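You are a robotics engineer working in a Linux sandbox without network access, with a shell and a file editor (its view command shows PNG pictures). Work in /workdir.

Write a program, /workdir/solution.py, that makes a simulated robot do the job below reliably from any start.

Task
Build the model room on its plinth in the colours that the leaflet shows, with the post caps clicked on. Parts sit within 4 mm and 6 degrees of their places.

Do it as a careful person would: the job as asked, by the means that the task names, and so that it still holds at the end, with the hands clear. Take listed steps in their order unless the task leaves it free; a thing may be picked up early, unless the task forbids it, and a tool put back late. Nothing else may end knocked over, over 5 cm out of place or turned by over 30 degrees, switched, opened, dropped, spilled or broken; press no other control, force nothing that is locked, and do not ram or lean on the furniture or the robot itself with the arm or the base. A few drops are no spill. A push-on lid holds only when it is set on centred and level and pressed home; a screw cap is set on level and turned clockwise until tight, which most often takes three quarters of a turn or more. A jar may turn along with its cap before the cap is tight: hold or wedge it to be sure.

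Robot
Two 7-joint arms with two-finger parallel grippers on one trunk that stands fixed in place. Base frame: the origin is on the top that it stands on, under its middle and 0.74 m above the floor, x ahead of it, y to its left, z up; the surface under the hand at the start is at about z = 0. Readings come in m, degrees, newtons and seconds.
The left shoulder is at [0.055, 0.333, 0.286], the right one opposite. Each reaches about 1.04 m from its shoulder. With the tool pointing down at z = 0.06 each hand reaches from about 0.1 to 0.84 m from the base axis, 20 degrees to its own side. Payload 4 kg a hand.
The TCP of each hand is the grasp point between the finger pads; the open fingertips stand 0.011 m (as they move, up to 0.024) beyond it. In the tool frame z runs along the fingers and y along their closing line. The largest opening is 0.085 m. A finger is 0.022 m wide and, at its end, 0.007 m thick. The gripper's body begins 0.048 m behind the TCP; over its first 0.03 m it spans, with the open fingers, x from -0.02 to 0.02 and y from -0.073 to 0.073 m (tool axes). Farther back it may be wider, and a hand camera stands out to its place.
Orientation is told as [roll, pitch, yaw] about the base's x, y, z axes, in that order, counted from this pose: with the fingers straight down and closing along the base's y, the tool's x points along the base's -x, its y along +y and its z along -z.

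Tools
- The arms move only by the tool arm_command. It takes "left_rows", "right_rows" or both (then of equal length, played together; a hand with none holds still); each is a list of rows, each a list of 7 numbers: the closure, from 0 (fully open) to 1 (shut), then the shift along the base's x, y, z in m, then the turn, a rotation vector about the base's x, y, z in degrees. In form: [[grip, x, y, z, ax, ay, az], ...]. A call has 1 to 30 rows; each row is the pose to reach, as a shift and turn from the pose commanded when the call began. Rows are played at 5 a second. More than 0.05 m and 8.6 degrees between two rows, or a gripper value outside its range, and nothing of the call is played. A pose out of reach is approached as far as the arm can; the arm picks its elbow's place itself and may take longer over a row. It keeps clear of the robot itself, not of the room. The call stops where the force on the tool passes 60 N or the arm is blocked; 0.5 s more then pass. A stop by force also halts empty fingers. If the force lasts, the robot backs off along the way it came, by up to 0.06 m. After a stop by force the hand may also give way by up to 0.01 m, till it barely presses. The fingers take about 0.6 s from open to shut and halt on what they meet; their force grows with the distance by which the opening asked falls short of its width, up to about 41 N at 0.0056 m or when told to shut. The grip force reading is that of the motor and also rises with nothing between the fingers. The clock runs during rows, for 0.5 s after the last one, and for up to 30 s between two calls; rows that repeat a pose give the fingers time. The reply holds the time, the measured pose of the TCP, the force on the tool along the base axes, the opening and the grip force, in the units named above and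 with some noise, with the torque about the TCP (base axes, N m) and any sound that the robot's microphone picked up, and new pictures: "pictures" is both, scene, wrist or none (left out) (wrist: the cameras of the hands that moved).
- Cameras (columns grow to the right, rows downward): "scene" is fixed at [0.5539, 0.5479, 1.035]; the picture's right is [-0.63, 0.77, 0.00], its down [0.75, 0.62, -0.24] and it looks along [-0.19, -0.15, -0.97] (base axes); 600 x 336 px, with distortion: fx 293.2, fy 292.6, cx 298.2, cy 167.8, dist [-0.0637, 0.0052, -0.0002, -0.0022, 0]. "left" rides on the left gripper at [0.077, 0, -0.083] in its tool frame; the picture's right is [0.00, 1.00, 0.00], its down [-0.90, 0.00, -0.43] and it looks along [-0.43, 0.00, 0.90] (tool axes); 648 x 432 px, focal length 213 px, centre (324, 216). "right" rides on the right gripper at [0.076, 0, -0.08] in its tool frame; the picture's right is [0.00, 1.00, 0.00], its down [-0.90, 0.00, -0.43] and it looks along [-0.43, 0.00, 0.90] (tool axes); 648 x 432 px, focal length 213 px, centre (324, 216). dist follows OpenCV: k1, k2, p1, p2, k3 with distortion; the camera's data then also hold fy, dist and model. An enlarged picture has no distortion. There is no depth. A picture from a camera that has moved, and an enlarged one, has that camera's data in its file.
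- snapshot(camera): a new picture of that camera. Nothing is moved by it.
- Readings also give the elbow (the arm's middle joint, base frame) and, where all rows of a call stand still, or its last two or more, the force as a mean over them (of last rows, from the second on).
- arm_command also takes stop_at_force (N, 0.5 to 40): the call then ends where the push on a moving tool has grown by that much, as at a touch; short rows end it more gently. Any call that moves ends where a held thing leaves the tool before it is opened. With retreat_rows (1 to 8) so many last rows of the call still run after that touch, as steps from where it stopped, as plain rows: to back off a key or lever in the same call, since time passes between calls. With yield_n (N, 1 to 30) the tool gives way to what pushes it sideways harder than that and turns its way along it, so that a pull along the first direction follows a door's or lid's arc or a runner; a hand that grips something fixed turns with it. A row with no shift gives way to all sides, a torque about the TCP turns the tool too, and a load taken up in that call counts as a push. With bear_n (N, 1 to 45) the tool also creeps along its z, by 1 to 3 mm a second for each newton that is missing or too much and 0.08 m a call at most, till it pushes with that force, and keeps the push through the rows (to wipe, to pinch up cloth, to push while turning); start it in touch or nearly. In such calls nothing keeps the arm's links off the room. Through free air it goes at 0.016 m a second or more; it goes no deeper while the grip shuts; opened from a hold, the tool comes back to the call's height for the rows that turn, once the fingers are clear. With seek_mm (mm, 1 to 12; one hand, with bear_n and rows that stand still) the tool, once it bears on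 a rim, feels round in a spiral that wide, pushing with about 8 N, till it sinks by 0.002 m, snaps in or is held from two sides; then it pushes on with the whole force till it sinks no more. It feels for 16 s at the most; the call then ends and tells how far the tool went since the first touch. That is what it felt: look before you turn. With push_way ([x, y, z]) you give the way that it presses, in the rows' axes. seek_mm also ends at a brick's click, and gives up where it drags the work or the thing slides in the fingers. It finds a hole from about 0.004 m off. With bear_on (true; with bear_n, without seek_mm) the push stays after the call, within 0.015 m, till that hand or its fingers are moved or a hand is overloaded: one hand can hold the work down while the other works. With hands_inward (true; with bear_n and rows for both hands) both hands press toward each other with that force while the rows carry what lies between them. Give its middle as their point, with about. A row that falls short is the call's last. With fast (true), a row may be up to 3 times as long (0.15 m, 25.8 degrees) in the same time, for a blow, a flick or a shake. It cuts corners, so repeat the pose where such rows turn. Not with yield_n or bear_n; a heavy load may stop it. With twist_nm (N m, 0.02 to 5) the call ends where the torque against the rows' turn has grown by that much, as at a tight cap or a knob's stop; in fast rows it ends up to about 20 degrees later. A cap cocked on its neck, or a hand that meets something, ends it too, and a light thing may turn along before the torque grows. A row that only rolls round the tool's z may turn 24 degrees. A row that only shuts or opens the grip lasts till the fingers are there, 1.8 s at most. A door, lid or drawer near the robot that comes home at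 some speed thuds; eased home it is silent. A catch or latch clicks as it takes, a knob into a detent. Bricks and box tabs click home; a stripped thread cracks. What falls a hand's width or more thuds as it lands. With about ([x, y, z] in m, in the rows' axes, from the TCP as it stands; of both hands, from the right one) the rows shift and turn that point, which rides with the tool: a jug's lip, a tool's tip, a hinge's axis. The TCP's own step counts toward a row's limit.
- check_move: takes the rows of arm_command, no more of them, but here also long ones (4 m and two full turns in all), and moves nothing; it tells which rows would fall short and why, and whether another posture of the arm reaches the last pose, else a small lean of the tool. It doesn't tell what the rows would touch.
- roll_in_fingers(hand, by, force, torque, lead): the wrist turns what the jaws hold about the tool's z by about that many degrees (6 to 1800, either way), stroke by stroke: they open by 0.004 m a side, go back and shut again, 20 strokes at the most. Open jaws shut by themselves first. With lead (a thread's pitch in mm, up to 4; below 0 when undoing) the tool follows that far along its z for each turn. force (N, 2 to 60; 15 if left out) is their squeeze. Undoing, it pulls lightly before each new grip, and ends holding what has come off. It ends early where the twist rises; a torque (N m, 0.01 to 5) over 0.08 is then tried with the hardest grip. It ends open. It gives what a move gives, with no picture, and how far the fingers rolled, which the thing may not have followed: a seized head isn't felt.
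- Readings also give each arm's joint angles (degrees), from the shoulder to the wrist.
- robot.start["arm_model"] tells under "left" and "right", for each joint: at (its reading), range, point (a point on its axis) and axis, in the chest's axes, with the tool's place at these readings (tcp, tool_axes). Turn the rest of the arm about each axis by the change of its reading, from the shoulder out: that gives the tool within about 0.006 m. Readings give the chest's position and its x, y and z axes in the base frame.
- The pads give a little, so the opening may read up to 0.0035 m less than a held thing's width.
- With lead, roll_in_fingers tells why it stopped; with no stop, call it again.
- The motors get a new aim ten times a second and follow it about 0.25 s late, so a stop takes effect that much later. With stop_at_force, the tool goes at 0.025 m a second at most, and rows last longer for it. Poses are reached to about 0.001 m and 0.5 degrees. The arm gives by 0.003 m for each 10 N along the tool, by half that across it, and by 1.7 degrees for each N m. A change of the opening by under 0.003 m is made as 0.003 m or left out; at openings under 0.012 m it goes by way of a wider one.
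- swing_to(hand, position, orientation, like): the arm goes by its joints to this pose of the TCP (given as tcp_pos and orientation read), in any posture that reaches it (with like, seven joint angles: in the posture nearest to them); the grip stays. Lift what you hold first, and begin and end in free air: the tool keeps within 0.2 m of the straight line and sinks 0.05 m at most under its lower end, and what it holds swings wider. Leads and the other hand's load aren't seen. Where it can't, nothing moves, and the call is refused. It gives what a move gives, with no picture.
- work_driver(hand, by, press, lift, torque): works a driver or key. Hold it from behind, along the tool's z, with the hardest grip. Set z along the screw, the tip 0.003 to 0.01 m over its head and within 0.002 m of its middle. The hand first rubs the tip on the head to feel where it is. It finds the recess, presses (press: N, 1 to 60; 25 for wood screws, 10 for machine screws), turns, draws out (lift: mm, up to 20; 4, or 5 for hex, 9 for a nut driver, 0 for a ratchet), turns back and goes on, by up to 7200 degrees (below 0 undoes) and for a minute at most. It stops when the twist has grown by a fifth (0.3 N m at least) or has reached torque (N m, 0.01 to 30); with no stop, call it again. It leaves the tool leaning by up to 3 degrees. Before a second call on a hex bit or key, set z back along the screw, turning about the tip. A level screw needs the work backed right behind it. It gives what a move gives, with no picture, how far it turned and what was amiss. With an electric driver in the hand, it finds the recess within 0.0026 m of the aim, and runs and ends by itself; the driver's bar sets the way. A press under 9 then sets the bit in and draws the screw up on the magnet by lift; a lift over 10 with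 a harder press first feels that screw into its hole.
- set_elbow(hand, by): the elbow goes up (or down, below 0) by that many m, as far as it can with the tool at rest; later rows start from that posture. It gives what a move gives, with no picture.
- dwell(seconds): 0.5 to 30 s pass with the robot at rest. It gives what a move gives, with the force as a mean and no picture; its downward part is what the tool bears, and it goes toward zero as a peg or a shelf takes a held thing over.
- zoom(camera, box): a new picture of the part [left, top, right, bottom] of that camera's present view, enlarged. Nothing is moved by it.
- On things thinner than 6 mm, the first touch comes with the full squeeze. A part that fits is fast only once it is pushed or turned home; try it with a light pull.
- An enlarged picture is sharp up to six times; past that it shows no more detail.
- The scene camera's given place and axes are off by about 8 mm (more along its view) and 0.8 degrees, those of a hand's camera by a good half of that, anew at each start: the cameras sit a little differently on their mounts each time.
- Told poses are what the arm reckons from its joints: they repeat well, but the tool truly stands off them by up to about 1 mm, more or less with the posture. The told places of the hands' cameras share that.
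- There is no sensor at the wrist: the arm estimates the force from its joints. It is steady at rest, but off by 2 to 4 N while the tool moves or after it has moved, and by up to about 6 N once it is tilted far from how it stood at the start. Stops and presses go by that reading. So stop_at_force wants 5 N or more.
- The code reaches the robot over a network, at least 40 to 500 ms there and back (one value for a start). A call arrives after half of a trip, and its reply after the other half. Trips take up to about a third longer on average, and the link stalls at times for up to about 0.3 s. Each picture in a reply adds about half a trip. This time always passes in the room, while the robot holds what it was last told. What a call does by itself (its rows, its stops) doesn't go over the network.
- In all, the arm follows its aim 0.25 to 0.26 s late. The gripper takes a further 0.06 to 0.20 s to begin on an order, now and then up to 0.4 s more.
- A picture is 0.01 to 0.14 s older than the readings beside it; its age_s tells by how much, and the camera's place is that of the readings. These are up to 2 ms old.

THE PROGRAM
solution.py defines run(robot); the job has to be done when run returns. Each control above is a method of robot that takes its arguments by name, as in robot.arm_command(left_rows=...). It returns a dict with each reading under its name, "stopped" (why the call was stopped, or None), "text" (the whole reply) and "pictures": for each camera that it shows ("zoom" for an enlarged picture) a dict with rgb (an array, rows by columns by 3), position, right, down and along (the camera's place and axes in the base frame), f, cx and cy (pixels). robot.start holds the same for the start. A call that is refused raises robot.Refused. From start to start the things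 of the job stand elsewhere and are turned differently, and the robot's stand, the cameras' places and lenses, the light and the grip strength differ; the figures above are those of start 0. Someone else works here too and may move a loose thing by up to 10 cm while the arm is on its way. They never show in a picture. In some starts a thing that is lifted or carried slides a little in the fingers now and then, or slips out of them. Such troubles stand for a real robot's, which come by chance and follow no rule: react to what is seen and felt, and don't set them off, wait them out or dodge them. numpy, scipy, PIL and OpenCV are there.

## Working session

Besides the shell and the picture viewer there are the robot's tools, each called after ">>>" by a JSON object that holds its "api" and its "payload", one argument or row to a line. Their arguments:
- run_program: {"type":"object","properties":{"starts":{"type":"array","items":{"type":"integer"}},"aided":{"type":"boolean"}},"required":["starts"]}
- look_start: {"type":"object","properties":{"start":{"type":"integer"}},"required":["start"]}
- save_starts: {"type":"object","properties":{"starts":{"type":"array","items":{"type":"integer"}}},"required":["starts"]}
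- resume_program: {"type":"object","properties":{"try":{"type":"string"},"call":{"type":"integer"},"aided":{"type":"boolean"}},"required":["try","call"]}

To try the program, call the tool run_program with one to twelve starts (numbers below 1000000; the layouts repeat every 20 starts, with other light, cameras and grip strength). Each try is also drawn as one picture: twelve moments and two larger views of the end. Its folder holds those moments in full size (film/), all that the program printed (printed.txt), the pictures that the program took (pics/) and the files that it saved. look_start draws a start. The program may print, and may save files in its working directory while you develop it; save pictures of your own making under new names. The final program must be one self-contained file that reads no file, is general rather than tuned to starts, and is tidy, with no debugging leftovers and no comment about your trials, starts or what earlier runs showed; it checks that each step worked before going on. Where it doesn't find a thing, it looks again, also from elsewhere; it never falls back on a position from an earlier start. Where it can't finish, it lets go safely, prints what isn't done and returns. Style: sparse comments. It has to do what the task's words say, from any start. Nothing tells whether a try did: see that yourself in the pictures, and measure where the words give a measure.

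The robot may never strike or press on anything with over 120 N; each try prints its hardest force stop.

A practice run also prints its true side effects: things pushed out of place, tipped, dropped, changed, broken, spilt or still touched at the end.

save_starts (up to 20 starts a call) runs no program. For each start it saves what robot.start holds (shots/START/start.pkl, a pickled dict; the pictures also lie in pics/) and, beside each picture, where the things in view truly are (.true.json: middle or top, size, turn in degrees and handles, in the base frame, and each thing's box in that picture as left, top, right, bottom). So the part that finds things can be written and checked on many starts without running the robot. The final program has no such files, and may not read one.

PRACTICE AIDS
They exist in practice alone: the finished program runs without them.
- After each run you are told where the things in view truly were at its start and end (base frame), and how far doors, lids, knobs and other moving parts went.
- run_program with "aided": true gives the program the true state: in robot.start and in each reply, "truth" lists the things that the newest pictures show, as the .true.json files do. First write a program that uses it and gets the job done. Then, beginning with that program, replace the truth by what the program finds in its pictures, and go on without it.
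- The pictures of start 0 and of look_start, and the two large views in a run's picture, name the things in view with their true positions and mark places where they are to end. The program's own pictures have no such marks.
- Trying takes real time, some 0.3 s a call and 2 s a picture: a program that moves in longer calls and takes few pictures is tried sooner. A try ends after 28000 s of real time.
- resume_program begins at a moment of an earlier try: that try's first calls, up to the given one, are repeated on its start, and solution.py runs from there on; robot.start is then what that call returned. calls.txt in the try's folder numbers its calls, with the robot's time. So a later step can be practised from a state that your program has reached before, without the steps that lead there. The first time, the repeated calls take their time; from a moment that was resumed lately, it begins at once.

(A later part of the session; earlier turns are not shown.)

```bash
cd /workdir && cat dev/src/p4_arm.py dev/src/p5_plan.py
```

```text
# ---------------------------------------------------------------- the arms

class Link:
    """The robot with its latest readings."""

    def __init__(self, robot):
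        self.robot, self.now, self.clicks = robot, dict(robot.start), 0

    def call(self, tool, **arguments):
        try:
            reply = getattr(self.robot, tool)(**arguments)
        except self.robot.Refused as refusal:
            raise Trouble(f'{tool} was refused: {refusal}') from refusal
        if 'left_tcp_pos' in reply:
            self.now = reply
        self.clicks += any(sound in str(reply.get('heard')) for sound in ('snap', 'click'))
        return reply


def split_pose(R):
    """Tool axes as a lean (a rotation vector) and a yaw."""
    lean = swing(-Z, R[:, 2])
    return rotvec(lean), heading(lean.T @ R @ DOWN @ X)


def join_pose(lean, yaw):
    return turn(lean, np.linalg.norm(lean)) @ tool_down(yaw)


class Arm:
    def __init__(self, link, side):
        self.link, self.side = link, side
        start = link.robot.start
        model = start['arm_model'][side]
        joints = np.array(model['point']) + start['chest position']
        self.shoulder = np.array([*joints[0, :2], joints[1, 2]])
        self.upper, self.fore = np.linalg.norm(joints[3] - joints[1]), np.linalg.norm(joints[5] - joints[3])
        self.wrist = np.linalg.norm(np.array(model['tcp']) - model['point'][5])
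        self.aim, self.settled = self.pose, 1
        self.opening, self.holding = WIDE_OPEN, False
        self.camera = Camera(start['pictures'][side], self.pose)
        self.rigid = wrist_boxes() + CAMERA_HOUSING.at(self.camera.mount)
        self.rigid_skin = self.rigid.skin(14 * MM)
        self.skins = {}

    def reading(self, name):
        return np.array(self.link.now[f'{self.side}_{name}'], float)

    @property
    def pose(self):
        R = Rotation.from_euler('xyz', self.reading('orientation'), degrees=True).as_matrix()
        return frame(self.reading('tcp_pos'), R @ DOWN)

    @property
    def width(self):
        return float(self.reading('grip_width'))

    def front(self):
        """The fingers and the palm as they stand."""
        return (finger_boxes(self.width) + palm_boxes(self.width)).at(self.pose)

    def skin(self, opening):
        """Points on the fingers, and on the rest of the hand."""
        key = round(opening / MM)
        if key not in self.skins:
            self.skins[key] = (finger_boxes(key * MM).skin(4.5 * MM),
                               np.vstack([palm_boxes(key * MM).skin(10 * MM), self.rigid_skin]))
        return self.skins[key]

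    def radius(self, p):
        return np.linalg.norm((p - self.shoulder)[:2])

    def azimuth(self, p):
        return heading(p - self.shoulder)

    def posture(self, T):
        """With the elbow up: the bend of the elbow and wrist, the last joint's angle and the elbow's place."""
        tool = T[:3, 2]
        reach = T[:3, 3] - self.wrist * tool - self.shoulder
        d = np.linalg.norm(reach)
        bend = np.degrees(np.arccos(np.clip((d * d - self.upper ** 2 - self.fore ** 2) / (2 * self.upper * self.fore), -1, 1)))
        rise = np.arccos(np.clip((d * d + self.upper ** 2 - self.fore ** 2) / (2 * d * self.upper), -1, 1))
        hinge = unit(np.cross(Z, reach))
        elbow = self.upper * (np.cos(rise) * reach + np.sin(rise) * np.cross(reach, hinge)) / d
        forearm = unit(reach - elbow)
        axis = unit(np.cross(forearm, tool) + 0.25 * hinge)
        roll = np.degrees(np.arctan2(-axis @ T[:3, 0], -axis @ T[:3, 1]))
        return bend, angle(forearm, tool), roll, self.shoulder + elbow

    def ease(self, T):
        """Degrees left to the nearest joint limit; below 0 the pose is out of reach."""
        bend, flex, roll, _ = self.posture(T)
        return min(2 * (141.5 - bend), bend - 18, 112 - flex, 163 - abs(roll))

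    def rows(self, poses):
        closure = 1.0 if self.holding else 1 - self.opening / WIDE_OPEN
        return [[float(v) for v in (closure, *(T[:3, 3] - self.aim[:3, 3]), *rotvec(T[:3, :3] @ self.aim[:3, :3].T))]
                for T in poses]

    def line(self, goals, step=0.04):
        return [T for a, b in zip([self.aim, *goals], goals) for T in steps(a, b, step)]

    def play(self, poses, **options):
        """Plays the poses; False where the arm was stopped."""
        while poses:
            count = 30
            for i, T in enumerate(poses[:30]):
                if gap(self.aim, T)[1] > 165:
                    count = i
                    break
            batch, poses, begun = poses[:count], poses[count:], self.aim
            reply = self.link.call('arm_command', **{f'{self.side}_rows': self.rows(batch)}, pictures='none', **options)
            self.track(reply, begun, batch, 'bear_n' in options)
            if self.holding and (self.width < 3 * MM or 'left the tool' in str(reply['stopped'])):
                self.holding, self.opening = False, self.width
                raise Dropped('the part slipped out of the fingers')
            if reply['stopped']:
                return False
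        return True

    def track(self, reply, begun, batch, pressing):
        """Keeps an estimate of the commanded pose, which the rows count from."""
        pose = self.pose
        if "row's line" in str(reply['stopped']):
            along = [blend(a, b, t) for a, b in zip([begun] + batch, batch) for t in np.linspace(0, 1, 21)]
            self.aim, self.settled = min(along, key=lambda T: np.linalg.norm(T[:3, 3] - pose[:3, 3])), 1
        elif reply['stopped'] or pressing or np.any(np.greater(gap(pose, batch[-1]), (4 * MM, 2))):
            self.aim, self.settled = pose, 0
        elif np.linalg.norm(self.reading('wrist_force')) > 5.5:
            self.aim = batch[-1]
        else:
            self.settled += 1
            self.aim = blend(batch[-1], pose, max(0.25, 1 / self.settled))

    def move(self, *goals, step=0.04, **options):
        return self.play(self.line(goals, step), **options)

    def reach(self, *goals, step=0.04, **options):
        """Moves and makes sure that the hand got there."""
        if not self.move(*goals, step=step, **options) or np.any(np.greater(gap(self.pose, goals[-1]), (5 * MM, 3))):
            raise Trouble(f'the {self.side} hand did not get where it was sent')

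    def feel(self, goal, force, step=0.004):
        """Moves slowly; False where it meets something first."""
        return self.move(goal, step=step, stop_at_force=force)

    def touch(self, goal):
        """Goes down to the goal; True where it comes to bear on something first."""
        for _ in range(4):
            if self.feel(goal, 7) and self.pose[2, 3] < goal[2, 3] + 2 * MM:
                return False
            height = self.pose[2, 3]
            self.move(shifted(self.aim, -2 * MM * Z))
            if height - self.pose[2, 3] < 1.2 * MM:
                break
        return True

    def sink(self, goals):
        """Goes down by way of the goals; False once the hand lags, which shows a touch sooner than the force does."""
        lag = 0.0
        for i, goal in enumerate(goals):
            height, asked = self.pose[2, 3], self.aim[2, 3] - goal[2, 3]
            free = self.feel(goal, 9)
            lag += (i > 0) * (asked - height + self.pose[2, 3])
            if not free or lag > 1.3 * MM:
                return False
        return True

    def seek(self):
        self.play([self.aim] * 2, bear_n=12, seek_mm=3, push_way=[0, 0, -1])

    def tip(self):
        return apply(self.pose, fingertip(self.width) * Z)

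    def press(self, force, over):
        """Pushes down from a touch, up to that force or a click, with the fingertips kept over a point.

        The arm gives sideways under load, so each step steers it back. Returns how high the fingertips stood at the end.
        """
        start, clicks = shifted(self.aim, (over - self.tip()) * (1, 1, 0)), self.link.clicks
        for _ in range(24):
            aside = np.clip(0.7 * (over - self.tip()), -MM, MM) + self.aim[:3, 3] - start[:3, 3]
            goal = shifted(start, np.r_[np.clip(aside[:2], -8 * MM, 8 * MM), self.aim[2, 3] - start[2, 3] - 2.5 * MM])
            if not self.play([goal]):
                break
            self.aim = goal
            if self.link.clicks > clicks or self.reading('wrist_force')[2] > force:
                break
        height = self.tip()[2]
        self.move(start, shifted(start, 0.025 * Z), step=0.008)
        return height

    def open(self, opening):
        if self.holding or abs(opening - self.opening) > 2 * MM:
            self.opening, self.holding = min(opening, WIDE_OPEN), False
            self.play([self.aim])

    def grip(self):
        self.opening = 0.0
        self.play([self.aim])
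        self.holding = self.width > 3 * MM
        return self.width

    def route(self, start, goal, winding):
        """A straight way that keeps off the arm's own column, with the yaw wound the given way."""
        (lean0, yaw0), (lean1, yaw1) = split_pose(start[:3, :3]), split_pose(goal[:3, :3])
        twist = wrap(yaw1 - yaw0)
        twist -= winding * 360 * np.sign(twist)
        n = int(np.ceil(max(gap(start, goal)[0] / 0.036, np.hypot(twist, np.linalg.norm(lean1 - lean0)) / 7.6, 1)))
        nearest = min(self.radius(start[:3, 3]), self.radius(goal[:3, 3]), 0.27)
        poses = []
        for t in np.arange(1, n + 1) / n:
            p = start[:3, 3] + t * (goal[:3, 3] - start[:3, 3])
            p = p + bearing(self.azimuth(p)) * max(0.0, nearest - self.radius(p))
            poses.append(frame(p, join_pose(lean0 + t * (lean1 - lean0), yaw0 + t * twist)))
        return poses

    def winding(self, start, goal):
        """0 or 1: the way round that keeps the last joint off its stop."""
        joint = self.reading('joint angles')[6] * (1 if self.side == 'left' else -1)
        first = self.posture(start)[2]
        if abs(first) > 120 and abs(joint) > 100 and gap(start, self.aim)[1] < 30 and first * joint < 0:
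            first -= 360 * np.sign(first)
        ends = []
        for winding in (0, 1):
            rolls = [first] + [self.posture(T)[2] for T in self.route(start, goal, winding)[::-3][::-1]]
            ends.append(abs(np.unwrap(rolls, period=360)[-1]))
        return int(ends[1] < ends[0])

    def raise_elbow(self):
        low = self.posture(self.pose)[3][2] - self.reading('elbow')[2]
        if low > 0.05:
            self.link.call('set_elbow', hand=self.side, by=float(low))
            self.settled = 0


# ---------------------------------------------------------------- choosing how to hold a part

TRAY = 8 * MM


class Room:
    """What a hand has to keep clear of: boxes, the table, and patches of tray near the work."""

    def __init__(self, boxes, trays=()):
        self.boxes = boxes
        self.trays = cKDTree(trays) if len(trays) else None

    def around(self, point):
        room = Room(self.boxes.near(point, 0.4))
        room.trays = self.trays
        return room

    def height(self, points):
        above = points[:, 2].copy()
        low = above < TRAY + 4 * MM
        if self.trays and low.any():
            above[low] -= TRAY * (self.trays.query(points[low, :2])[0] < 2.5 * MM)
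        return above.min()

    def distance(self, points, limit=0.03):
        low, high = points.min(0) - limit, points.max(0) + limit
        extent = np.einsum('nij,nj->ni', np.abs(self.boxes.R), self.boxes.half)
        least = limit
        for i in np.flatnonzero(np.all((self.boxes.centre + extent > low) & (self.boxes.centre - extent < high), 1)):
            near = points[np.all(np.abs(points - self.boxes.centre[i]) < extent[i] + least, 1)]
            if len(near):
                least = min(least, Boxes(self.boxes.centre[i], self.boxes.half[i], self.boxes.R[i]).distance(near).min())
        return least

    def strain(self, arm, T, opening, way=Z, rises=(0, 0.02, 0.05)):
        """The cost of bringing the hand to this pose along the way; infinite where it cannot be there."""
        ease = arm.ease(T)
        if ease < 1:
            return np.inf
        fingers, body = (apply(T, points) for points in arm.skin(opening))
        if self.height(fingers) < 1.2 * MM or body[:, 2].min() < 12 * MM:
            return np.inf
        slack = 1.0
        for rise in rises:
            slack = min(slack, 2 * (self.distance(fingers + rise * way) - 1.2 * MM), self.distance(body + rise * way) - 5 * MM)
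            if slack < 0:
                return np.inf
        ease = min(ease, arm.ease(shifted(T, 0.1 * way)))
        if ease < 1:
            return np.inf
        return (2 * np.exp(-slack / (4 * MM)) + 2 * np.exp(-ease / 6) + 2 * ramp(body[:, 2].min(), 0.05, 0.012)
                + (angle(T[:3, 2], -Z) / 30) ** 2)


class Grip:
    def __init__(self, shape, R, spot, bite, width):
        self.width, self.across = width * MM, abs(R[2, 1]) > 0.5
        tip = fingertip(self.width)
        self.tool = frame(np.array(spot) * MM + (bite * MM - tip) * R[:, 2], R)
        pad = np.array([(x, self.width / 2 - 1.2 * MM, z) for x in np.arange(-10, 11, 2) * MM
                        for z in tip - np.arange(0.5, 37, 1) * MM])
        self.touch = np.count_nonzero(shape.boxes.distance(apply(self.tool, pad)) < 0)
        self.cost = 0.0


@functools.cache
def grips(shape):
    """Ways to hold the shape, best first; its flips give the others."""
    length, thickness, height = shape.size / MM
    pitches = [p * s for p in (0, 5, 10, 15, 20, 25, 32, 40, 48, 56) for s in (1, -1)][1:]
    steep = [p * s for p in range(65, 160, 10) for s in (1, -1)]
    if shape is CAP:
        ways = itertools.product(pitches + steep, [(0, 0, -2)], (7.5, 6, 4.5, 3, 1.5, 0, -1.5))
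    elif shape is POST:
        ways = itertools.product(pitches + steep[:8], [(0, 0, z) for z in (44, 20, 0)], (24, 16, 9, 5, 2))
    elif shape is RAIL:
        ways = itertools.product(pitches[:15], [(x, 0, 0) for x in (0, -15, 15, -30, 30)], (5, 3.5, 2, 0.5, -1, -2.5))
    else:
        spots = [(x, 0, height / 2 - 12) for x in (0, -12, 12, -25, 25, -45, 45)]
        ways = list(itertools.product(pitches + steep[:6], spots, (18, 11, 4) if shape.kind == 'wall' else (13, 10, 4)))
        ways += itertools.product((150, 165, 180, 195, 210), [(0, 0, 12 - height / 2)], (10, 4))
    found = [Grip(shape, tool_down(0, pitch), spot, bite, thickness) for pitch, spot, bite in ways]
    if length > 100:
        ways = itertools.product((0, 180), pitches[:11], (0, -18, 18), (9, 6, 4.5, 3, 1.6, 0.5))
        found += [Grip(shape, turn(X, 90) @ tool_down(yaw, pitch), (x, 0, 0), bite, height) for yaw, pitch, x, bite in ways]
    for across in (False, True):
        family = [grip for grip in found if grip.across == across and grip.touch]
        for grip in family:
            share = grip.touch / max(other.touch for other in family)
            middle = grip.tool[:3, 3] + 0.012 * grip.tool[:3, 2]
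            grip.cost = -3 * np.log(share) + abs(middle[0]) / 0.025 + (shape is POST) * abs(middle[2] - 0.032) / 0.04
    return sorted((grip for grip in found if grip.touch > 8), key=lambda grip: grip.cost)


def approach(T):
    """The way out from a grip: as nearly upward as the pads allow."""
    return unit(Z - T[2, 1] * T[:3, 1])


def choose_grip(arm, room, shape, pose, afterwards, shunned):
    """The cheapest (cost, pose of the part, grip, opening) for which afterwards(grip) has a finite cost too."""
    options = []
    for flip in shape.flips:
        for grip in grips(shape):
            T = pose @ flip @ grip.tool
            if T[2, 2] < -0.5 and abs(T[2, 1]) < 0.8:
                options.append((grip.cost + (np.degrees(np.arccos(min(1, -T[2, 2]))) / 30) ** 2, len(options), flip, grip, T))
    best, later = None, {}
    for bound, _, flip, grip, T in sorted(options):
        if best and bound >= best[0]:
            break
        if later.get(grip, 0) + bound >= (best[0] if best else np.inf):
            continue
        cost, opening = min((room.strain(arm, T, opening, approach(T)) + extra, opening) for extra, opening in (
            (0, min(grip.width + 16 * MM, WIDE_OPEN)), (1, grip.width + 8 * MM)))
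        if cost == np.inf or room.height(apply(T, arm.skin(grip.width)[0])) < 1.2 * MM:
            continue
        if grip not in later:
            later[grip] = afterwards(grip)
        cost += grip.cost + later[grip] + sum(3.0 for S in shunned if np.all(np.less(gap(S, T), (12 * MM, 25))))
        if cost < (best[0] if best else np.inf):
            best = cost, pose @ flip, grip, opening
    return best
```

```bash
cd /workdir && cat dev/src/p3_vision.py
```

```text
# ---------------------------------------------------------------- pictures

def told_pose(picture):
    U, _, V = np.linalg.svd(np.column_stack([picture[k] for k in ('right', 'down', 'along')]))
    return frame(picture['position'], U @ V)


class Camera:
    """A camera, with what has been learnt of its true place and its colour cast."""

    def __init__(self, picture, tool=np.eye(4)):
        self.mount = inv(tool) @ told_pose(picture)
        self.f, self.centre = picture['f'], np.array([picture['cx'], picture['cy']])
        self.size = np.array(picture['rgb'].shape[1::-1])
        self.error, self.balance = np.eye(4), np.ones(3, np.float32)

    def frame_box(self, tool, points):
        """The part of the picture, at most six times enlarged, that holds the points."""
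        q = apply(inv(tool @ self.mount @ self.error), points)
        pixels = np.clip(self.centre + self.f * q[:, :2] / np.maximum(q[:, 2:], 0.01), 0, self.size)
        low, high = pixels.min(0), pixels.max(0)
        size = 6 * np.ceil(np.clip(((high - low) / self.size).max(), 1 / 6, 1) * self.size[0] / 6) * self.size / self.size[0]
        corner = np.clip((low + high - size) / 2, 0, self.size - size).astype(int)
        return [int(v) for v in (*corner, *np.round(corner + size))]


def ramp(v, zero, one):
    return np.clip((v - zero) / (one - zero), 0, 1)


def sample(image, pixels):
    at = pixels.astype(np.float32).reshape(-1, 1, 2)
    parts = [cv2.remap(image, at[i:i + 30000], None, cv2.INTER_LINEAR, borderMode=cv2.BORDER_REPLICATE)
             for i in range(0, len(at), 30000)]
    return np.concatenate(parts or [np.zeros((0, 1) + image.shape[2:])]).reshape(pixels.shape[:-1] + image.shape[2:])


class View:
    def __init__(self, picture, camera, hand=None):
        self.camera, self.hand = camera, hand or Boxes()
        self.told, self.rgb = told_pose(picture), np.asarray(picture['rgb'])
        self.f = np.array([picture['f'], picture.get('fy', picture['f'])])
        self.centre = np.array([picture['cx'], picture['cy']]) - 0.5
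        self.size = np.array(self.rgb.shape[1::-1])
        self.lens = list(picture['dist']) if picture.get('dist') is not None else None
        self.maps = {}

    @property
    def pose(self):
        return self.told @ self.camera.error

    @property
    def eye(self):
        return self.pose[:3, 3]

    def project(self, points, margin=1):
        """The pixels of the points, and whether they lie in the picture."""
        q = apply(inv(self.pose), points)
        flat = q[..., :2] / np.maximum(q[..., 2:], 1e-3)
        inside = q[..., 2] > 0.02
        if self.lens:
            r2 = (flat ** 2).sum(-1, keepdims=True)
            inside &= r2[..., 0] < 2.5
            flat = flat * (1 + self.lens[0] * r2 + self.lens[1] * r2 ** 2)
        pixels = self.centre + self.f * flat
        return pixels, inside & np.all((pixels >= margin) & (pixels <= self.size - 1 - margin), -1)

    def smooth(self):
        if 'rgb' not in self.maps:
            rgb = cv2.GaussianBlur(self.rgb.astype(np.float32), (0, 0), 0.8) * self.camera.balance
            red = rgb[..., 0][tint(rgb, 'wood') > 0.5]
            exposure = np.clip(np.percentile(red, 70) / 170, 0.7, 1.3) if len(red) > 5000 else 1
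            self.maps['rgb'] = rgb / np.float32(exposure)
        return self.maps['rgb']

    def tint(self, colour):
        """How much each pixel looks like that colour, from 0 to 1."""
        if colour not in self.maps:
            self.maps[colour] = tint(self.smooth(), colour).astype(np.float32)
        return self.maps[colour]

    def cover(self, boxes):
        """The pixels that the boxes cover."""
        mask = np.zeros(self.rgb.shape[:2], np.uint8)
        for corners in boxes.corners():
            pixels = np.clip(self.project(corners)[0], -1e4, 1e4)
            if (apply(inv(self.pose), corners)[:, 2] > 0).all():
                cv2.fillConvexPoly(mask, cv2.convexHull(pixels.round().astype(np.int32)), 1)
        return mask > 0


# Lowest and highest hue, their tolerance, lowest and highest saturation.
HUES = {'pink': (-12, 12, 9, 0.21, 0.55), 'green': (105, 158, 16, 0.21, 0.6), 'blue': (208, 238, 9, 0.34, 0.8),
        'grey': (205, 235, 12, 0.14, 0.24), 'wood': (24, 40, 4, 0.24, 0.6), 'table': (33.5, 40, 2, 0.2, 0.52),
        'tray': (24, 31.8, 2, 0.3, 0.65)}


def tint(rgb, colour):
    hue, saturation, value = cv2.split(cv2.cvtColor(rgb, cv2.COLOR_RGB2HSV))
    hue = (hue + 60) % 360 - 60

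    def band(low, high, soft):
        return ramp(hue, low - soft, low) * ramp(hue, high + soft, high)

    if colour == 'white':
        warmth = (rgb[..., 0] - rgb[..., 2]) / (value + 1)
        pale = ramp(saturation + 0.001 * np.minimum(value, 190), 0.385, 0.305)
        return pale * ramp(value + 600 * np.clip(warmth, -0.1, 0.13), 115, 150)
    if colour in ('gold', 'yellow'):
        rich = ramp(saturation + 0.03 * (hue - 30), 0.68, 0.82) * ramp(value, 30, 55)
        shine = np.maximum(ramp(saturation, 0.3, 0.42), ramp(value, 190, 220) * (colour == 'gold'))
        return rich * shine * band(27 if colour == 'gold' else 40, 60, 5)
    low, high, soft, faint, strong = HUES[colour]
    return (band(low, high, soft) * ramp(saturation, faint - 0.08, faint) * ramp(saturation, strong + 0.08, strong)
            * ramp(value, 14, 26))


def share_seen(views, colour, points, screens):
    """For each point, the share of the views that see it in which it has the colour."""
    yes, seen = np.zeros((2, len(points)))
    for view in views:
        pixels, inside = view.project(points)
        clear = inside * sample((~view.cover(screens + view.hand.grown(2 * MM))).astype(np.float32), pixels)
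        yes, seen = yes + clear * sample(view.tint(colour), pixels), seen + clear
    return yes / (seen + 0.05)


def balance_on_plinth(views, plinth):
    points = apply(plinth, np.array([p for t in range(-55, 56, 5) for p in ((t, 78, 22), (-78, t, 22))]) * MM)
    seen = [sample(view.rgb, pixels[inside]) for view in views for pixels, inside in [view.project(points)]]
    white = np.median(np.vstack(seen), 0)
    views[0].camera.balance = (white.mean() / white).astype(np.float32)
    for view in views:
        view.maps.clear()


# ---------------------------------------------------------------- fitting a shape to pictures

def visible_edges(shape, pose, view, screens):
    """Edge samples in sight: own point, pixel, outward normal, gain per metre of shift, and whether the colour ends."""
    eye = apply(inv(pose), view.eye)
    point, tangent, face1, face2, sort = np.split(shape.edges, [3, 6, 9, 12], 1)
    sort, sight = sort[:, 0], unit(eye - point)
    lit1, lit2 = (sight * face1).sum(1), (sight * face2).sum(1)
    rim = (lit1 > 0) != (lit2 > 0)
    keep = np.where(sort == MARK, lit2 > 0.2, rim | ((sort != SMOOTH) & (np.minimum(lit1, lit2) > 0.1)))
    keep &= np.abs((sight * tangent).sum(1)) < 0.95
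    keep &= view.project(apply(pose, point), 4)[1]
    point, tangent, sight, sort, rim = point[keep], tangent[keep], sight[keep], sort[keep], rim[keep]
    across = unit(np.cross(tangent, sight))
    outward = np.where((sort == MARK)[:, None], face1[keep], face1[keep] + face2[keep])
    across *= np.where((across * outward).sum(1) < 0, -1, 1)[:, None]
    body, others = shape.boxes.grown(-0.4 * MM), (screens + view.hand.grown(1.5 * MM)).at(inv(pose))
    keep = ~body.hides(eye, point) & ~others.hides(eye, point + 1.5 * MM * sight)
    ends = (sort == MARK) | (rim & (sort != DETAIL) & ~body.hides(eye, point + 1.5 * MM * across, np.inf))
    point, tangent, across, ends = point[keep], tangent[keep], across[keep], ends[keep]
    pixel, ahead, beside = (view.project(apply(pose, point + 1e-4 * d))[0] for d in (0 * tangent, tangent, across))
    normal = unit((ahead - pixel)[:, ::-1] * (1, -1))
    gain = ((beside - pixel) * normal).sum(1) / 1e-4
    return point, across, pixel, normal * np.sign(gain)[:, None], np.abs(gain), ends


def match_edges(shape, pose, view, screens, reach):
    """For each edge sample in sight, how far off the picture's best edge lies and how good it is."""
    point, across, pixel, normal, gain, ends = visible_edges(shape, pose, view, screens)
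    steps = np.arange(-15, 16)
    stride = np.maximum(reach * gain / 11, 0.5)
    line = pixel[:, None] + (stride[:, None] * steps)[..., None] * normal[:, None]
    rgb, like = sample(view.smooth(), line), sample(view.tint(shape.colour), line)
    slope = np.linalg.norm(rgb[:, 2:] - rgb[:, :-2], axis=2)[:, 2:-2] / np.minimum(2 * stride, 3)[:, None]
    slope /= rgb.mean(2)[:, 3:-3] + 60
    inner = (like[:, :-6] + like[:, 1:-5]) / 2
    outer = (like[:, 6:] + like[:, 5:-1]) / 2
    offsets = stride[:, None] * steps[3:-3]
    merit = slope / (slope + 0.08) * np.where(ends[:, None], 0.25 + 0.75 * np.clip(inner - outer, -0.2, 1), 0.5 * np.maximum(inner, outer) + 0.1)
    peak = np.zeros_like(merit, bool)
    peak[:, 1:-1] = (slope[:, 1:-1] >= slope[:, :-2]) & (slope[:, 1:-1] > slope[:, 2:])
    nearness = np.exp(-0.5 * (offsets / np.maximum(0.7 * reach * gain, 1.5)[:, None]) ** 2)
    best = np.clip((merit * peak * nearness).argmax(1), 1, merit.shape[1] - 2)
    rows = np.arange(len(best))
    before, here, after = (slope[rows, best + k] for k in (-1, 0, 1))
    shift = offsets[rows, best] + stride * np.clip(0.5 * (before - after) / (before - 2 * here + after - 1e-9), -0.5, 0.5)
    return point, across, shift / gain, (merit * peak)[rows, best].clip(0), np.hypot(0.25 * MM, 0.5 / gain), ends


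def surface(shape, pose, views, screens):
    """The share of the shape, where it is in sight, that has its colour, and how much its brightness varies there."""
    points, likes, lights = apply(pose, shape.skin[::1 if shape is CAP else 3] * 0.9), [], []
    for view in views:
        pixels, inside = view.project(points)
        pixels = pixels[inside & ~(screens + view.hand).hides(view.eye, points)]
        likes.append(sample(view.tint(shape.colour), pixels))
        lights.append(sample(view.smooth(), pixels)[:, 1])
    likes, lights = np.concatenate(likes), np.concatenate(lights)
    dim, bright = np.percentile(np.r_[lights[likes > 0.8], 128], (8, 92))
    return likes.sum() / (len(likes) + 2), 1 - dim / bright


def bore_seen(pose, views, screens):
    """Over 1 where the cap's underside is in sight and shows its dark bore, under 1 where it shows none."""
    rings = apply(pose, np.array([[r * bearing(a) - 8.5 * Z for a in range(0, 360, 20)] for r in (2, 3.3, 7.5, 9)]) * MM)
    votes = []
    for view in views:
        pixels, inside = view.project(rings)
        hidden = (screens + view.hand).hides(view.eye, rings.reshape(-1, 3))
        if inside.all() and not hidden.any() and angle(view.eye - pose[:3, 3], -pose[:3, 2]) < 68:
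            light = sample(view.smooth(), pixels)[..., 1]
            votes.append(ramp(np.percentile(light[:2], 15) / np.percentile(light[2:], 30), 0.85, 0.6))
    return 0.7 + 0.5 * np.mean(votes) if votes else 1.0


def twist(T):
    return np.r_[T[:3, 3], np.radians(rotvec(T[:3, :3]))]


def untwist(v):
    return frame(v[:3], Rotation.from_rotvec(v[3:]).as_matrix())


def leeway(shift, degrees):
    """How far a pose may be off, along and about its own axes."""
    return np.r_[np.broadcast_to(shift, 3) * MM, np.radians(np.broadcast_to(degrees, 3))]


class Fit:
    """A shape's pose as the edges in the views show it; with a camera, that camera's error is found as well."""

    def __init__(self, shape, guess, views, spread, screens=None, reach=(10, 7, 5, 3, 2, 1.2, 1.2), camera=None, start=None):
        self.shape, self.pose, screens = shape, guess if start is None else start, screens or Boxes()
        spread = np.r_[spread, leeway(6, 0.8) if camera else np.full(6, 1e-7)]
        for r in reach:
            found = [match_edges(shape, self.pose, view, screens, r * MM) for view in views]
            point, across, shift, merit, noise, ends = map(np.concatenate, zip(*found))
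            J = np.zeros((len(point), 12))
            J[:, :6] = np.hstack([across, np.cross(point, across)])
            if camera:
                J[:, 6:] = np.vstack([self.camera_rows(view, *f[:2]) for view, f in zip(views, found)])
            off = np.r_[twist(inv(guess) @ self.pose), twist(camera.error) if camera else np.zeros(6)]
            step = np.zeros(12)
            for scale in (1, 0.6, 0.35, 0.25):
                miss = (shift - J @ step) / np.maximum(scale * r * MM, 1.3 * noise)
                weight = merit * np.where(ends, 1, 0.5) / (1 + miss ** 2) ** 2 / (4 * noise ** 2 + (0.5 * r * MM) ** 2)
                H = J.T @ (J * weight[:, None]) + np.diag(spread ** -2)
                step = np.linalg.solve(H, J.T @ (weight * shift) - off / spread ** 2)
            self.pose = self.pose @ untwist(step[:6])
            if camera:
                camera.error = camera.error @ untwist(step[6:])
        hit = ramp(merit, 0.04, 0.25) * np.exp(-0.5 * ((shift - J @ step) / (2 * noise)) ** 2)
        self.count = int(ends.sum())
        self.score = hit[ends].sum() / (self.count + 5)
        self.match = self.score + 0.3 * hit[~ends].sum() / ((~ends).sum() + 5)
        fill, gleam = surface(shape, self.pose, views, screens)
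        self.quality = self.match * ramp(fill, 0.15, 0.6)
        if shape is CAP:
            self.quality *= ramp(gleam, 0.1, 0.3) * bore_seen(self.pose, views, screens)

    def camera_rows(self, view, point, across):
        T = inv(view.pose) @ self.pose
        q, g = apply(T, point), across @ T[:3, :3].T
        return -np.hstack([g, np.cross(q, g)])


# ---------------------------------------------------------------- finding the plinth

def plinth_pattern(yaw, cell):
    ticks = np.arange(-0.145, 0.1451, cell / 2)
    x, y = np.moveaxis(np.stack(np.meshgrid(ticks, ticks, indexing='ij'), -1) @ turn(Z, yaw)[:2, :2] / MM, -1, 0)
    white = (np.maximum(abs(x), abs(y)) < 95) & (np.maximum(abs(x - 13), abs(y + 13)) > 74)
    for sx, sy in SOCKETS:
        white &= np.maximum(abs(x - sx), abs(y - sy)) > 7
    near = np.maximum(abs(x), abs(y)) < 112
    pattern = cv2.GaussianBlur(white.astype(np.float32), (0, 0), 1.5)[::2, ::2]
    return pattern, near[::2, ::2].astype(np.float32)


def plinth_guesses(view, cell=0.005):
    """Poses where the view shows a white border round a wooden floor, with how well, best first."""
    xs, ys = np.arange(-0.1, 0.9, cell), np.arange(-1.0, 1.0, cell)
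    grid = np.stack(np.meshgrid(xs, ys, [DECK], indexing='ij'), -1)[:, :, 0]
    pixels, inside = view.project(grid)
    seen = (inside & ~view.hand.hides(view.eye, grid.reshape(-1, 3)).reshape(inside.shape)).astype(np.float32)
    rgb = sample(view.smooth(), pixels) + 10
    pale = (rgb.min(-1) / rgb.max(-1) * ramp(rgb.min(-1), 50, 130)).astype(np.float32) * seen
    best, best_yaw = 0, 0
    for yaw in range(0, 360, 6):
        pattern, near = plinth_pattern(yaw, cell)
        n, p, pp, a, aa, ap = (cv2.filter2D(image, -1, kernel * near, borderType=cv2.BORDER_CONSTANT) for image, kernel in (
            (seen, 1), (seen, pattern), (seen, pattern ** 2), (pale, 1), (pale ** 2, 1), (pale, pattern)))
        n = np.maximum(n, 1)
        match = (ap - a * p / n) / np.sqrt((np.maximum(aa - a * a / n, 0) + 0.002 * n) * (np.maximum(pp - p * p / n, 0) + 1))
        match *= np.sqrt(n / near.sum())
        best, best_yaw = np.maximum(best, match), np.where(match > best, yaw, best_yaw)
    peaks = np.argwhere((best == ndimage.maximum_filter(best, 21)) & (best > 0.4))
    return sorted(((float(best[i, j]), frame((xs[i], ys[j], 0), turn(Z, best_yaw[i, j]))) for i, j in peaks), key=lambda g: -g[0])


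# ---------------------------------------------------------------- finding the parts

VOXEL = 4 * MM


class Hull:
    """For each colour, how far the views agree that a cell over the table has it."""

    def __init__(self, views, colours, centre, radius, known):
        ticks = [np.arange(c - radius, c + radius, VOXEL) for c in centre[:2]] + [np.arange(VOXEL / 2, 0.18, VOXEL)]
        self.grid = np.stack(np.meshgrid(*ticks, indexing='ij'), -1).astype(np.float32)
        self.seen = np.zeros(self.grid.shape[:3], np.float32)
        self.yes = {colour: self.seen.copy() for colour in colours}
        for view in views:
            T = inv(view.pose).astype(np.float32)
            q = self.grid.reshape(len(self.grid), -1, 3) @ T[:3, :3].T + T[:3, 3]
            pixels = (view.centre + view.f * q[..., :2] / np.maximum(q[..., 2:], 1e-4)).astype(np.float32)
            clear = ~view.cover(view.hand.grown(3 * MM) + known.grown(1.5 * MM))
            for total, image in [(self.seen, np.float32(1))] + [(self.yes[c], view.tint(c)) for c in colours]:
                total += cv2.remap(clear * image, pixels, None, cv2.INTER_LINEAR).reshape(total.shape)

    def cells(self, colour):
        lead = self.yes[colour] - 0.8 * (self.seen - self.yes[colour])
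        return self.grid[(lead > 0.9) & (lead > 0.72 * ndimage.maximum_filter(lead, 9))].astype(float)

    def bars(self):
        """Middles and directions of white bars as long as a post or a rail, best first."""
        share = ndimage.gaussian_filter((self.yes['white'] / (self.seen + 0.5)) ** 2, 0.6)
        bulk = ndimage.uniform_filter(share, (13, 13, 5))
        index = np.argwhere((share > 0.3) & (share - bulk > 0.1) & (share > 0.8 * ndimage.maximum_filter(share, 3)))
        share = np.pad(share, 26)
        strides = np.array(share.strides) // share.itemsize
        start, best, best_way = (index + 26) @ strides, np.zeros(len(index)), np.zeros((len(index), 3))

        def mean(offsets, power=1.0):
            steps = np.round(offsets / VOXEL).astype(int) @ strides
            return np.mean([share.flat[start + k] ** power for k in steps], 0) ** (1 / power)

        for tilt in range(0, 91, 10):
            for yaw in np.linspace(0, 360, max(1, int(40 * np.sin(np.radians(tilt)))), endpoint=False):
                u, v, way = (turn(Z, yaw) @ turn(Y, tilt)).T
                line = np.linspace(-0.052, 0.052, 9)[:, None] * way
                flank = np.maximum(*(mean(np.vstack([line[::2] + 0.024 * w, line[::2] - 0.024 * w])) for w in (u, v)))
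                merit = mean(line, 0.5) - flank - 0.3 * mean(np.outer((-0.088, -0.076, 0.076, 0.088), way))
                best_way[merit > best], best = way, np.maximum(merit, best)
        found, points = [], self.grid[tuple(index.T)].astype(float)
        while len(found) < 12 and best.max(initial=0) > 0.12:
            middle, way = points[best.argmax()], best_way[best.argmax()]
            found.append((middle, way))
            along = np.clip((points - middle) @ way, -0.065, 0.065)
            best[np.linalg.norm(points - middle - along[:, None] * way, axis=1) < 0.022] = 0
        return found


def clusters(points, link):
    if not len(points):
        return []
    index = np.round((points - points.min(0)) / VOXEL).astype(int)
    filled = np.zeros(index.max(0) + 1, bool)
    filled[tuple(index.T)] = True
    labels = ndimage.label(ndimage.maximum_filter(filled, link), np.ones((3, 3, 3)))[0][tuple(index.T)]
    return sorted((points[labels == k] for k in np.unique(labels)), key=len, reverse=True)


def main_axes(points):
    return np.linalg.svd(points - points.mean(0), full_matrices=False)[2]


def bar_guesses(shape, middle, way):
    if shape is RAIL:
        R = axes(np.cross(Z, way), np.cross(way, np.cross(Z, way)))
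        return [frame(middle, R @ turn(X, roll)) for roll in (0, 90)] if abs(way[2]) < 0.8 else []
    if abs(way[2]) > 0.9:
        return [frame(np.r_[middle[:2], 0.09], turn(Z, yaw)) for yaw in (0, 30, 60)]
    return [frame(middle, axes(np.cross(Z, way), sign * way)) for sign in (1, -1)]


def panel_guesses(shape, cloud):
    along, across, _ = main_axes(cloud)
    if not 0.07 < np.ptp(cloud @ along) < 0.19:
        return []
    guesses, level = [], unit(along * (1, 1, 0))
    for x, z in ((level, Z), (along, across), (along, -across), (level, np.cross(Z, level))):
        R = axes(np.cross(z, x), z)
        low, middle, high = np.percentile(cloud @ R, (2, 50, 98), axis=0)
        upright = z[2] > 0.5
        if z[2] > -0.5:
            height = high[2] - shape.size[2] / 2 if upright else (low[2] + high[2]) / 2
            guesses.append(frame(R @ ((low[0] + high[0]) / 2, middle[1], height), R))
    return guesses


def cap_guesses(middle):
    leaning = [turn(bearing(a), tilt) for tilt, step in ((30, 90), (90, 60), (145, 90)) for a in range(0, 360, step)]
    return [frame(middle, R) for R in [np.eye(3)] + leaning]


def candidates(hull, shapes):
    """For each thing that may be one of these parts, the shapes and poses that it may have."""
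    found = []
    white = [shape for shape in shapes if shape.colour == 'white']
    if white:
        found += [[(shape, T) for shape in white for T in bar_guesses(shape, *bar)] for bar in hull.bars()]
    for shape in shapes:
        if shape is CAP:
            clouds = [c for c in clusters(hull.cells('gold'), 1) if len(c) > 8 and np.ptp(c[:, :2], axis=0).max() < 0.07]
            found += [[(CAP, frame(np.maximum(c.mean(0), (-9, -9, 0.009))))] for c in clouds[:12]]
        elif shape not in white:
            clouds = [c for c in clusters(hull.cells(shape.colour), 3)[:4] if len(c) > 30]
            found += [[(shape, T) for T in panel_guesses(shape, c)] for c in clouds]
    return [guesses for guesses in found if guesses]


def best_fit(guesses, views, screens, spread=leeway(12, 15)):
    return max((Fit(shape, T, views, spread, screens) for shape, T in guesses), key=lambda fit: fit.quality)
```

```bash
cd /workdir && cat dev/src/p6_job.py
```

```text
# ---------------------------------------------------------------- looking round the table

LOOKOUT = 0.205
BORDER = Boxes.spans((-95, 95, 61, 95, 0, 22), (-95, -61, -95, 95, 0, 22), (87, 95, -95, 95, 0, 22), (-95, 95, -95, -87, 0, 22))
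ON_TABLE = leeway((25, 25, 0.4), (0.05, 0.05, 8))
FINE = (3, 2, 1.2, 1.2)


def outline(shape, pose, margin):
    return Boxes((0, 0, 0), shape.size / 2 + margin).at(pose).corners()[0]


def levelled(pose):
    """The pose, turned so that its axis nearest to the vertical is vertical."""
    axis = pose[:3, np.abs(pose[2, :3]).argmax()]
    return turned(pose, swing(axis, Z * np.sign(axis[2])), pose[:3, 3])


class Bench:
    """The arms, and what is known of the plinth and the parts."""

    def __init__(self, robot):
        self.link = Link(robot)
        self.arm, self.helper = Arm(self.link, 'left'), Arm(self.link, 'right')
        self.plinth = None
        self.built, self.loose, self.leads = {}, [], []
        self.stands, self.trays = Boxes(), ()
        self.held, self.sweeps, self.overview = None, 0, []

    def look(self, points=None, arm=None):
        arm = arm or self.arm
        if points is None:
            picture = self.link.call('snapshot', camera=arm.side)['pictures'][arm.side]
        else:
            picture = self.link.call('zoom', camera=arm.side, box=arm.camera.frame_box(arm.pose, points))['pictures']['zoom']
        return View(picture, arm.camera, arm.front())

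    def structure(self, without=None):
        return sum((shape.boxes.at(self.plinth @ T) for name, (shape, T) in self.built.items() if name != without), Boxes())

    def screens(self, without=None):
        """All known things but the plinth and one loose or built part."""
        return sum((thing.shape.boxes.at(thing.pose) for thing in self.loose if thing is not without), self.structure(without))

    def room(self, without=None):
        boxes = self.stands
        for arm in (self.arm, self.helper):
            boxes += sum((Boxes(arm.shoulder * (1, 1, 0.5), (0.06, 0.025, 0.2), turn(Z, a)) for a in range(0, 180, 45)), Boxes())
        if self.plinth is not None:
            boxes += PLINTH.boxes.at(self.plinth) + self.screens(without)
        return Room(boxes, self.trays)

    def travel(self, goal, arm=None):
        """Up, across at the lowest clear height, and down to the goal."""
        arm = arm or self.arm
        start, winding = arm.aim, arm.winding(arm.aim, goal)
        distance, degrees = gap(start, goal)
        if distance < 0.012 and degrees < 6:
            return arm.reach(goal)
        points = np.vstack([skin[::2] for skin in arm.skin(max(arm.opening, arm.width))])
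        if self.held and arm.holding:
            points = np.vstack([points, apply(self.held[1], self.held[0].skin)])
        height, room = max(start[2, 3], goal[2, 3]), self.room()
        route = arm.route(*(shifted(T, (height - T[2, 3]) * Z) for T in (start, goal)), winding)
        lift, floor = 0.0, 0.08 if np.linalg.norm((start - goal)[:2, 3]) > 0.06 else 0.03
        for T in route:
            low = apply(T, points)
            low = low[low[:, 2] < min(low[:, 2].min() + 0.15, 0.2)]
            while len(low) and lift < 0.3 and (low[:, 2].min() + lift < floor or room.distance(low + lift * Z) < 0.012):
                lift += 0.01
        route = [shifted(T, lift * Z) for T in route]
        arm.move(shifted(start, (height + lift - start[2, 3]) * Z), *route, goal)
        if np.any(np.greater(gap(arm.pose, goal), (5 * MM, 3))):
            raise Trouble(f'the {arm.side} hand did not get where it was sent')
        arm.raise_elbow()

    def vantage(self, place, yaw, height=LOOKOUT):
        """The hand over the place, or as near to that as it can be; at yaw 0 the camera is on the far side."""
        arm = self.arm
        out = arm.azimuth(place)
        p = arm.shoulder * (1, 1, 0) + np.clip(arm.radius(place), 0.22, 0.64) * bearing(out) + height * Z
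        return frame(p, tool_down(out + 180 + yaw))

    def circle(self, place, points, yaws=(-115, 0, 115)):
        """Views of the points from several sides."""
        views, roll = [], self.arm.posture(self.arm.aim)[2]
        for yaw in sorted(yaws, reverse=roll < 0):
            self.travel(self.vantage(place, yaw))
            views.append(self.look(points))
        return views

    def park(self, arm):
        yaw = np.clip(-arm.posture(arm.aim)[2], -120, 120)
        self.travel(frame(arm.shoulder * (1, 1, 0) + (0.3, 0, 0.33), tool_down(180 + yaw)), arm)

    def spot_plinth(self):
        """A first idea of where the plinth is."""
        pictures, arms = self.link.robot.start['pictures'], (self.arm, self.helper)
        views = [View(pictures[arm.side], arm.camera, arm.front()) for arm in arms]
        views.append(View(pictures['scene'], Camera(pictures['scene'])))
        for out in (0, 30, -30, None):
            guesses = [guess for view in views for guess in plinth_guesses(view) if guess[0] > 0.64]
            if guesses:
                return max(guesses, key=lambda guess: guess[0])[1]
            for arm in arms if out is not None else ():
                self.travel(frame(arm.shoulder * (1, 1, 0) + 0.34 * bearing(out) + 0.3 * Z, tool_down(out + 180)), arm)
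            views = [self.look(arm=arm) for arm in arms]
        raise Trouble('the plinth is nowhere in sight')

    def set_up(self):
        """Picks the working arm, finds its camera's true place and colour cast on the plinth, and surveys the table."""
        place = self.spot_plinth()[:3, 3]
        self.arm, self.helper = sorted((self.arm, self.helper), key=lambda arm: arm.radius(place))
        self.park(self.helper)
        for _ in range(4):
            self.travel(self.vantage(place, np.clip(-self.arm.posture(self.arm.aim)[2], -90, 90), 0.27))
            guesses = plinth_guesses(self.look())
            if not guesses:
                continue
            place = guesses[0][1][:3, 3]
            views = self.circle(place, outline(PLINTH, guesses[0][1], 0.02), (-135, -45, 45, 135))
            fit = Fit(PLINTH, guesses[0][1], views, ON_TABLE, reach=(16, 12, 9, 7, 5) + FINE, camera=self.arm.camera)
            if fit.score > 0.75:
                break
            self.arm.camera.error = np.eye(4)
        else:
            raise Trouble('the plinth could not be measured')
        self.plinth = fit.pose
        balance_on_plinth(views, self.plinth)
        self.sweep(views)

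    def sweep(self, plinth_views=()):
        """Looks over the table, each time from other places, and notes where parts seem to be."""
        arm, centre = self.arm, self.plinth[:3, 3]
        span, outward = (54, 63, 45, 72)[self.sweeps % 4], 0.04 * (self.sweeps % 3)
        turns = np.linspace(-span, span, 7) * (1 if wrap(arm.azimuth(arm.aim[:3, 3]) - arm.azimuth(centre)) < 0 else -1)
        self.sweeps += 1
        self.overview = []
        for i, degrees in enumerate(turns):
            radius = max(arm.radius(centre), 0.25) + (0.09 + outward) * (i % 2 == self.sweeps % 2)
            self.travel(self.vantage(arm.shoulder + radius * bearing(arm.azimuth(centre) + degrees), 0, 0.26))
            self.overview.append(self.look())
        if plinth_views:
            self.plinth = Fit(PLINTH, self.plinth, plinth_views + self.overview, ON_TABLE, reach=FINE, camera=arm.camera).pose
        self.leads = [fit for fit in self.detect(self.overview, centre, 0.5) if fit.quality > 0.25]
        for lead in self.leads:
            if lead.quality > 0.75 and all(gap(lead.pose, thing.pose)[0] > 0.02 for thing in self.loose):
                self.loose.append(lead)

    def detect(self, views, centre, radius):
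        """Fits for all that looks like a loose part, best first."""
        known = self.structure()
        shapes = [shape for shape in PARTS if shape is GREY or any(shape is s and name not in self.built for name, s, _ in STEPS)]
        hull = Hull(views, {shape.colour for shape in shapes}, centre, radius, BORDER.at(self.plinth) + known)
        known += PLINTH.boxes.at(self.plinth)
        fits = sorted((best_fit(guesses, views, known) for guesses in candidates(hull, shapes)), key=lambda fit: -fit.quality)
        kept = []
        for fit in fits:
            taken = sum((other.shape.boxes.at(other.pose) for other in kept), known)
            if np.mean(taken.distance(apply(fit.pose, fit.shape.skin)) < 1 * MM) < 0.45:
                kept.append(fit)
        return kept

    def inspect(self, place):
        """A close look at the parts round a place."""
        region = np.array([(x, y, z) for x in (-0.11, 0.11) for y in (-0.11, 0.11) for z in (0, 0.1)]) + place * (1, 1, 0)
        views = self.circle(place, region)
        self.track_plinth(views, needed=False)
        found = [fit for fit in self.detect(views, place, 0.17) if fit.quality > 0.4]
        self.loose = [thing for thing in self.loose if np.linalg.norm(thing.pose[:2, 3] - place[:2]) > 0.1
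                      and all(gap(thing.pose, fit.pose)[0] > 0.02 for fit in found)] + found
        for i, thing in enumerate(self.loose):
            if thing in found:
                self.loose[i] = self.refine(thing, views)
        self.loose = [thing for thing in self.loose if thing.quality > 0.55 or thing.shape is GREY]
        for thing in self.loose:
            if thing.shape is POST and thing.pose[2, 2] > 0.99 and self.stands.distance(thing.pose[None, :3, 3]) > 0.07:
                self.stands += Boxes.spans((-19, 19, -19, 19, -90, -64)).at(thing.pose)
        ticks = np.arange(-0.1, 0.1, 2 * MM)
        cells = np.array([(x, y, TRAY) for x in ticks for y in ticks]) + place * (1, 1, 0)
        self.trays = cells[share_seen(views, 'tray', cells, self.screens()) > 0.6, :2]
        return views

    def refine(self, thing, views):
        """The part's pose with its neighbours taken into account; level, if that fits as well."""
        screens, shape = self.screens(thing) + PLINTH.boxes.at(self.plinth), thing.shape
        guesses = cap_guesses(thing.pose[:3, 3]) if shape is CAP else [thing.pose]
        free = best_fit([(shape, T) for T in guesses], views, screens, leeway(8, 15))
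        flat = frame(free.pose[:3, 3]) if shape is CAP else levelled(free.pose)
        level = Fit(shape, flat, views, leeway(5, np.where(np.abs(flat[2, :3]) > 0.9, 5, 0.05)), screens, (5,) + FINE)
        return level if level.quality > free.quality - 0.025 else free

    def track_plinth(self, views, needed=True, held=Boxes()):
        """Follows the plinth, which is loose; True if it is where it was thought to be."""
        fit = Fit(PLINTH, self.plinth, views, ON_TABLE, self.screens() + held, (7, 5) + FINE)
        if fit.score > 0.5 and fit.count > 60:
            if needed or gap(fit.pose, self.plinth)[0] > 2 * MM:
                self.plinth = fit.pose
            return True
        return False

    def find_plinth(self):
        for yaw, height in ((0, 0.3), (90, 0.33), (-90, 0.33)):
            self.travel(self.vantage(self.plinth[:3, 3], yaw, height))
            view, was = self.look(), self.plinth
            held = self.held[0].boxes.at(self.arm.pose @ self.held[1]) if self.held else Boxes()
            fits = []
            for pose in [was] + [T @ frame(R=turn(Z, a)) for _, T in plinth_guesses(view)[:3] for a in range(0, 360, 90)]:
                self.plinth = pose
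                fits.append(Fit(PLINTH, pose, [view], ON_TABLE, self.structure() + held, (14, 10, 7, 5) + FINE))
            best = max(fits, key=lambda fit: fit.score * min(fit.count, 150))
            self.plinth = best.pose if best.score > 0.6 else was
            if best.score > 0.6:
                return
        raise Trouble('the plinth was not found again')
```

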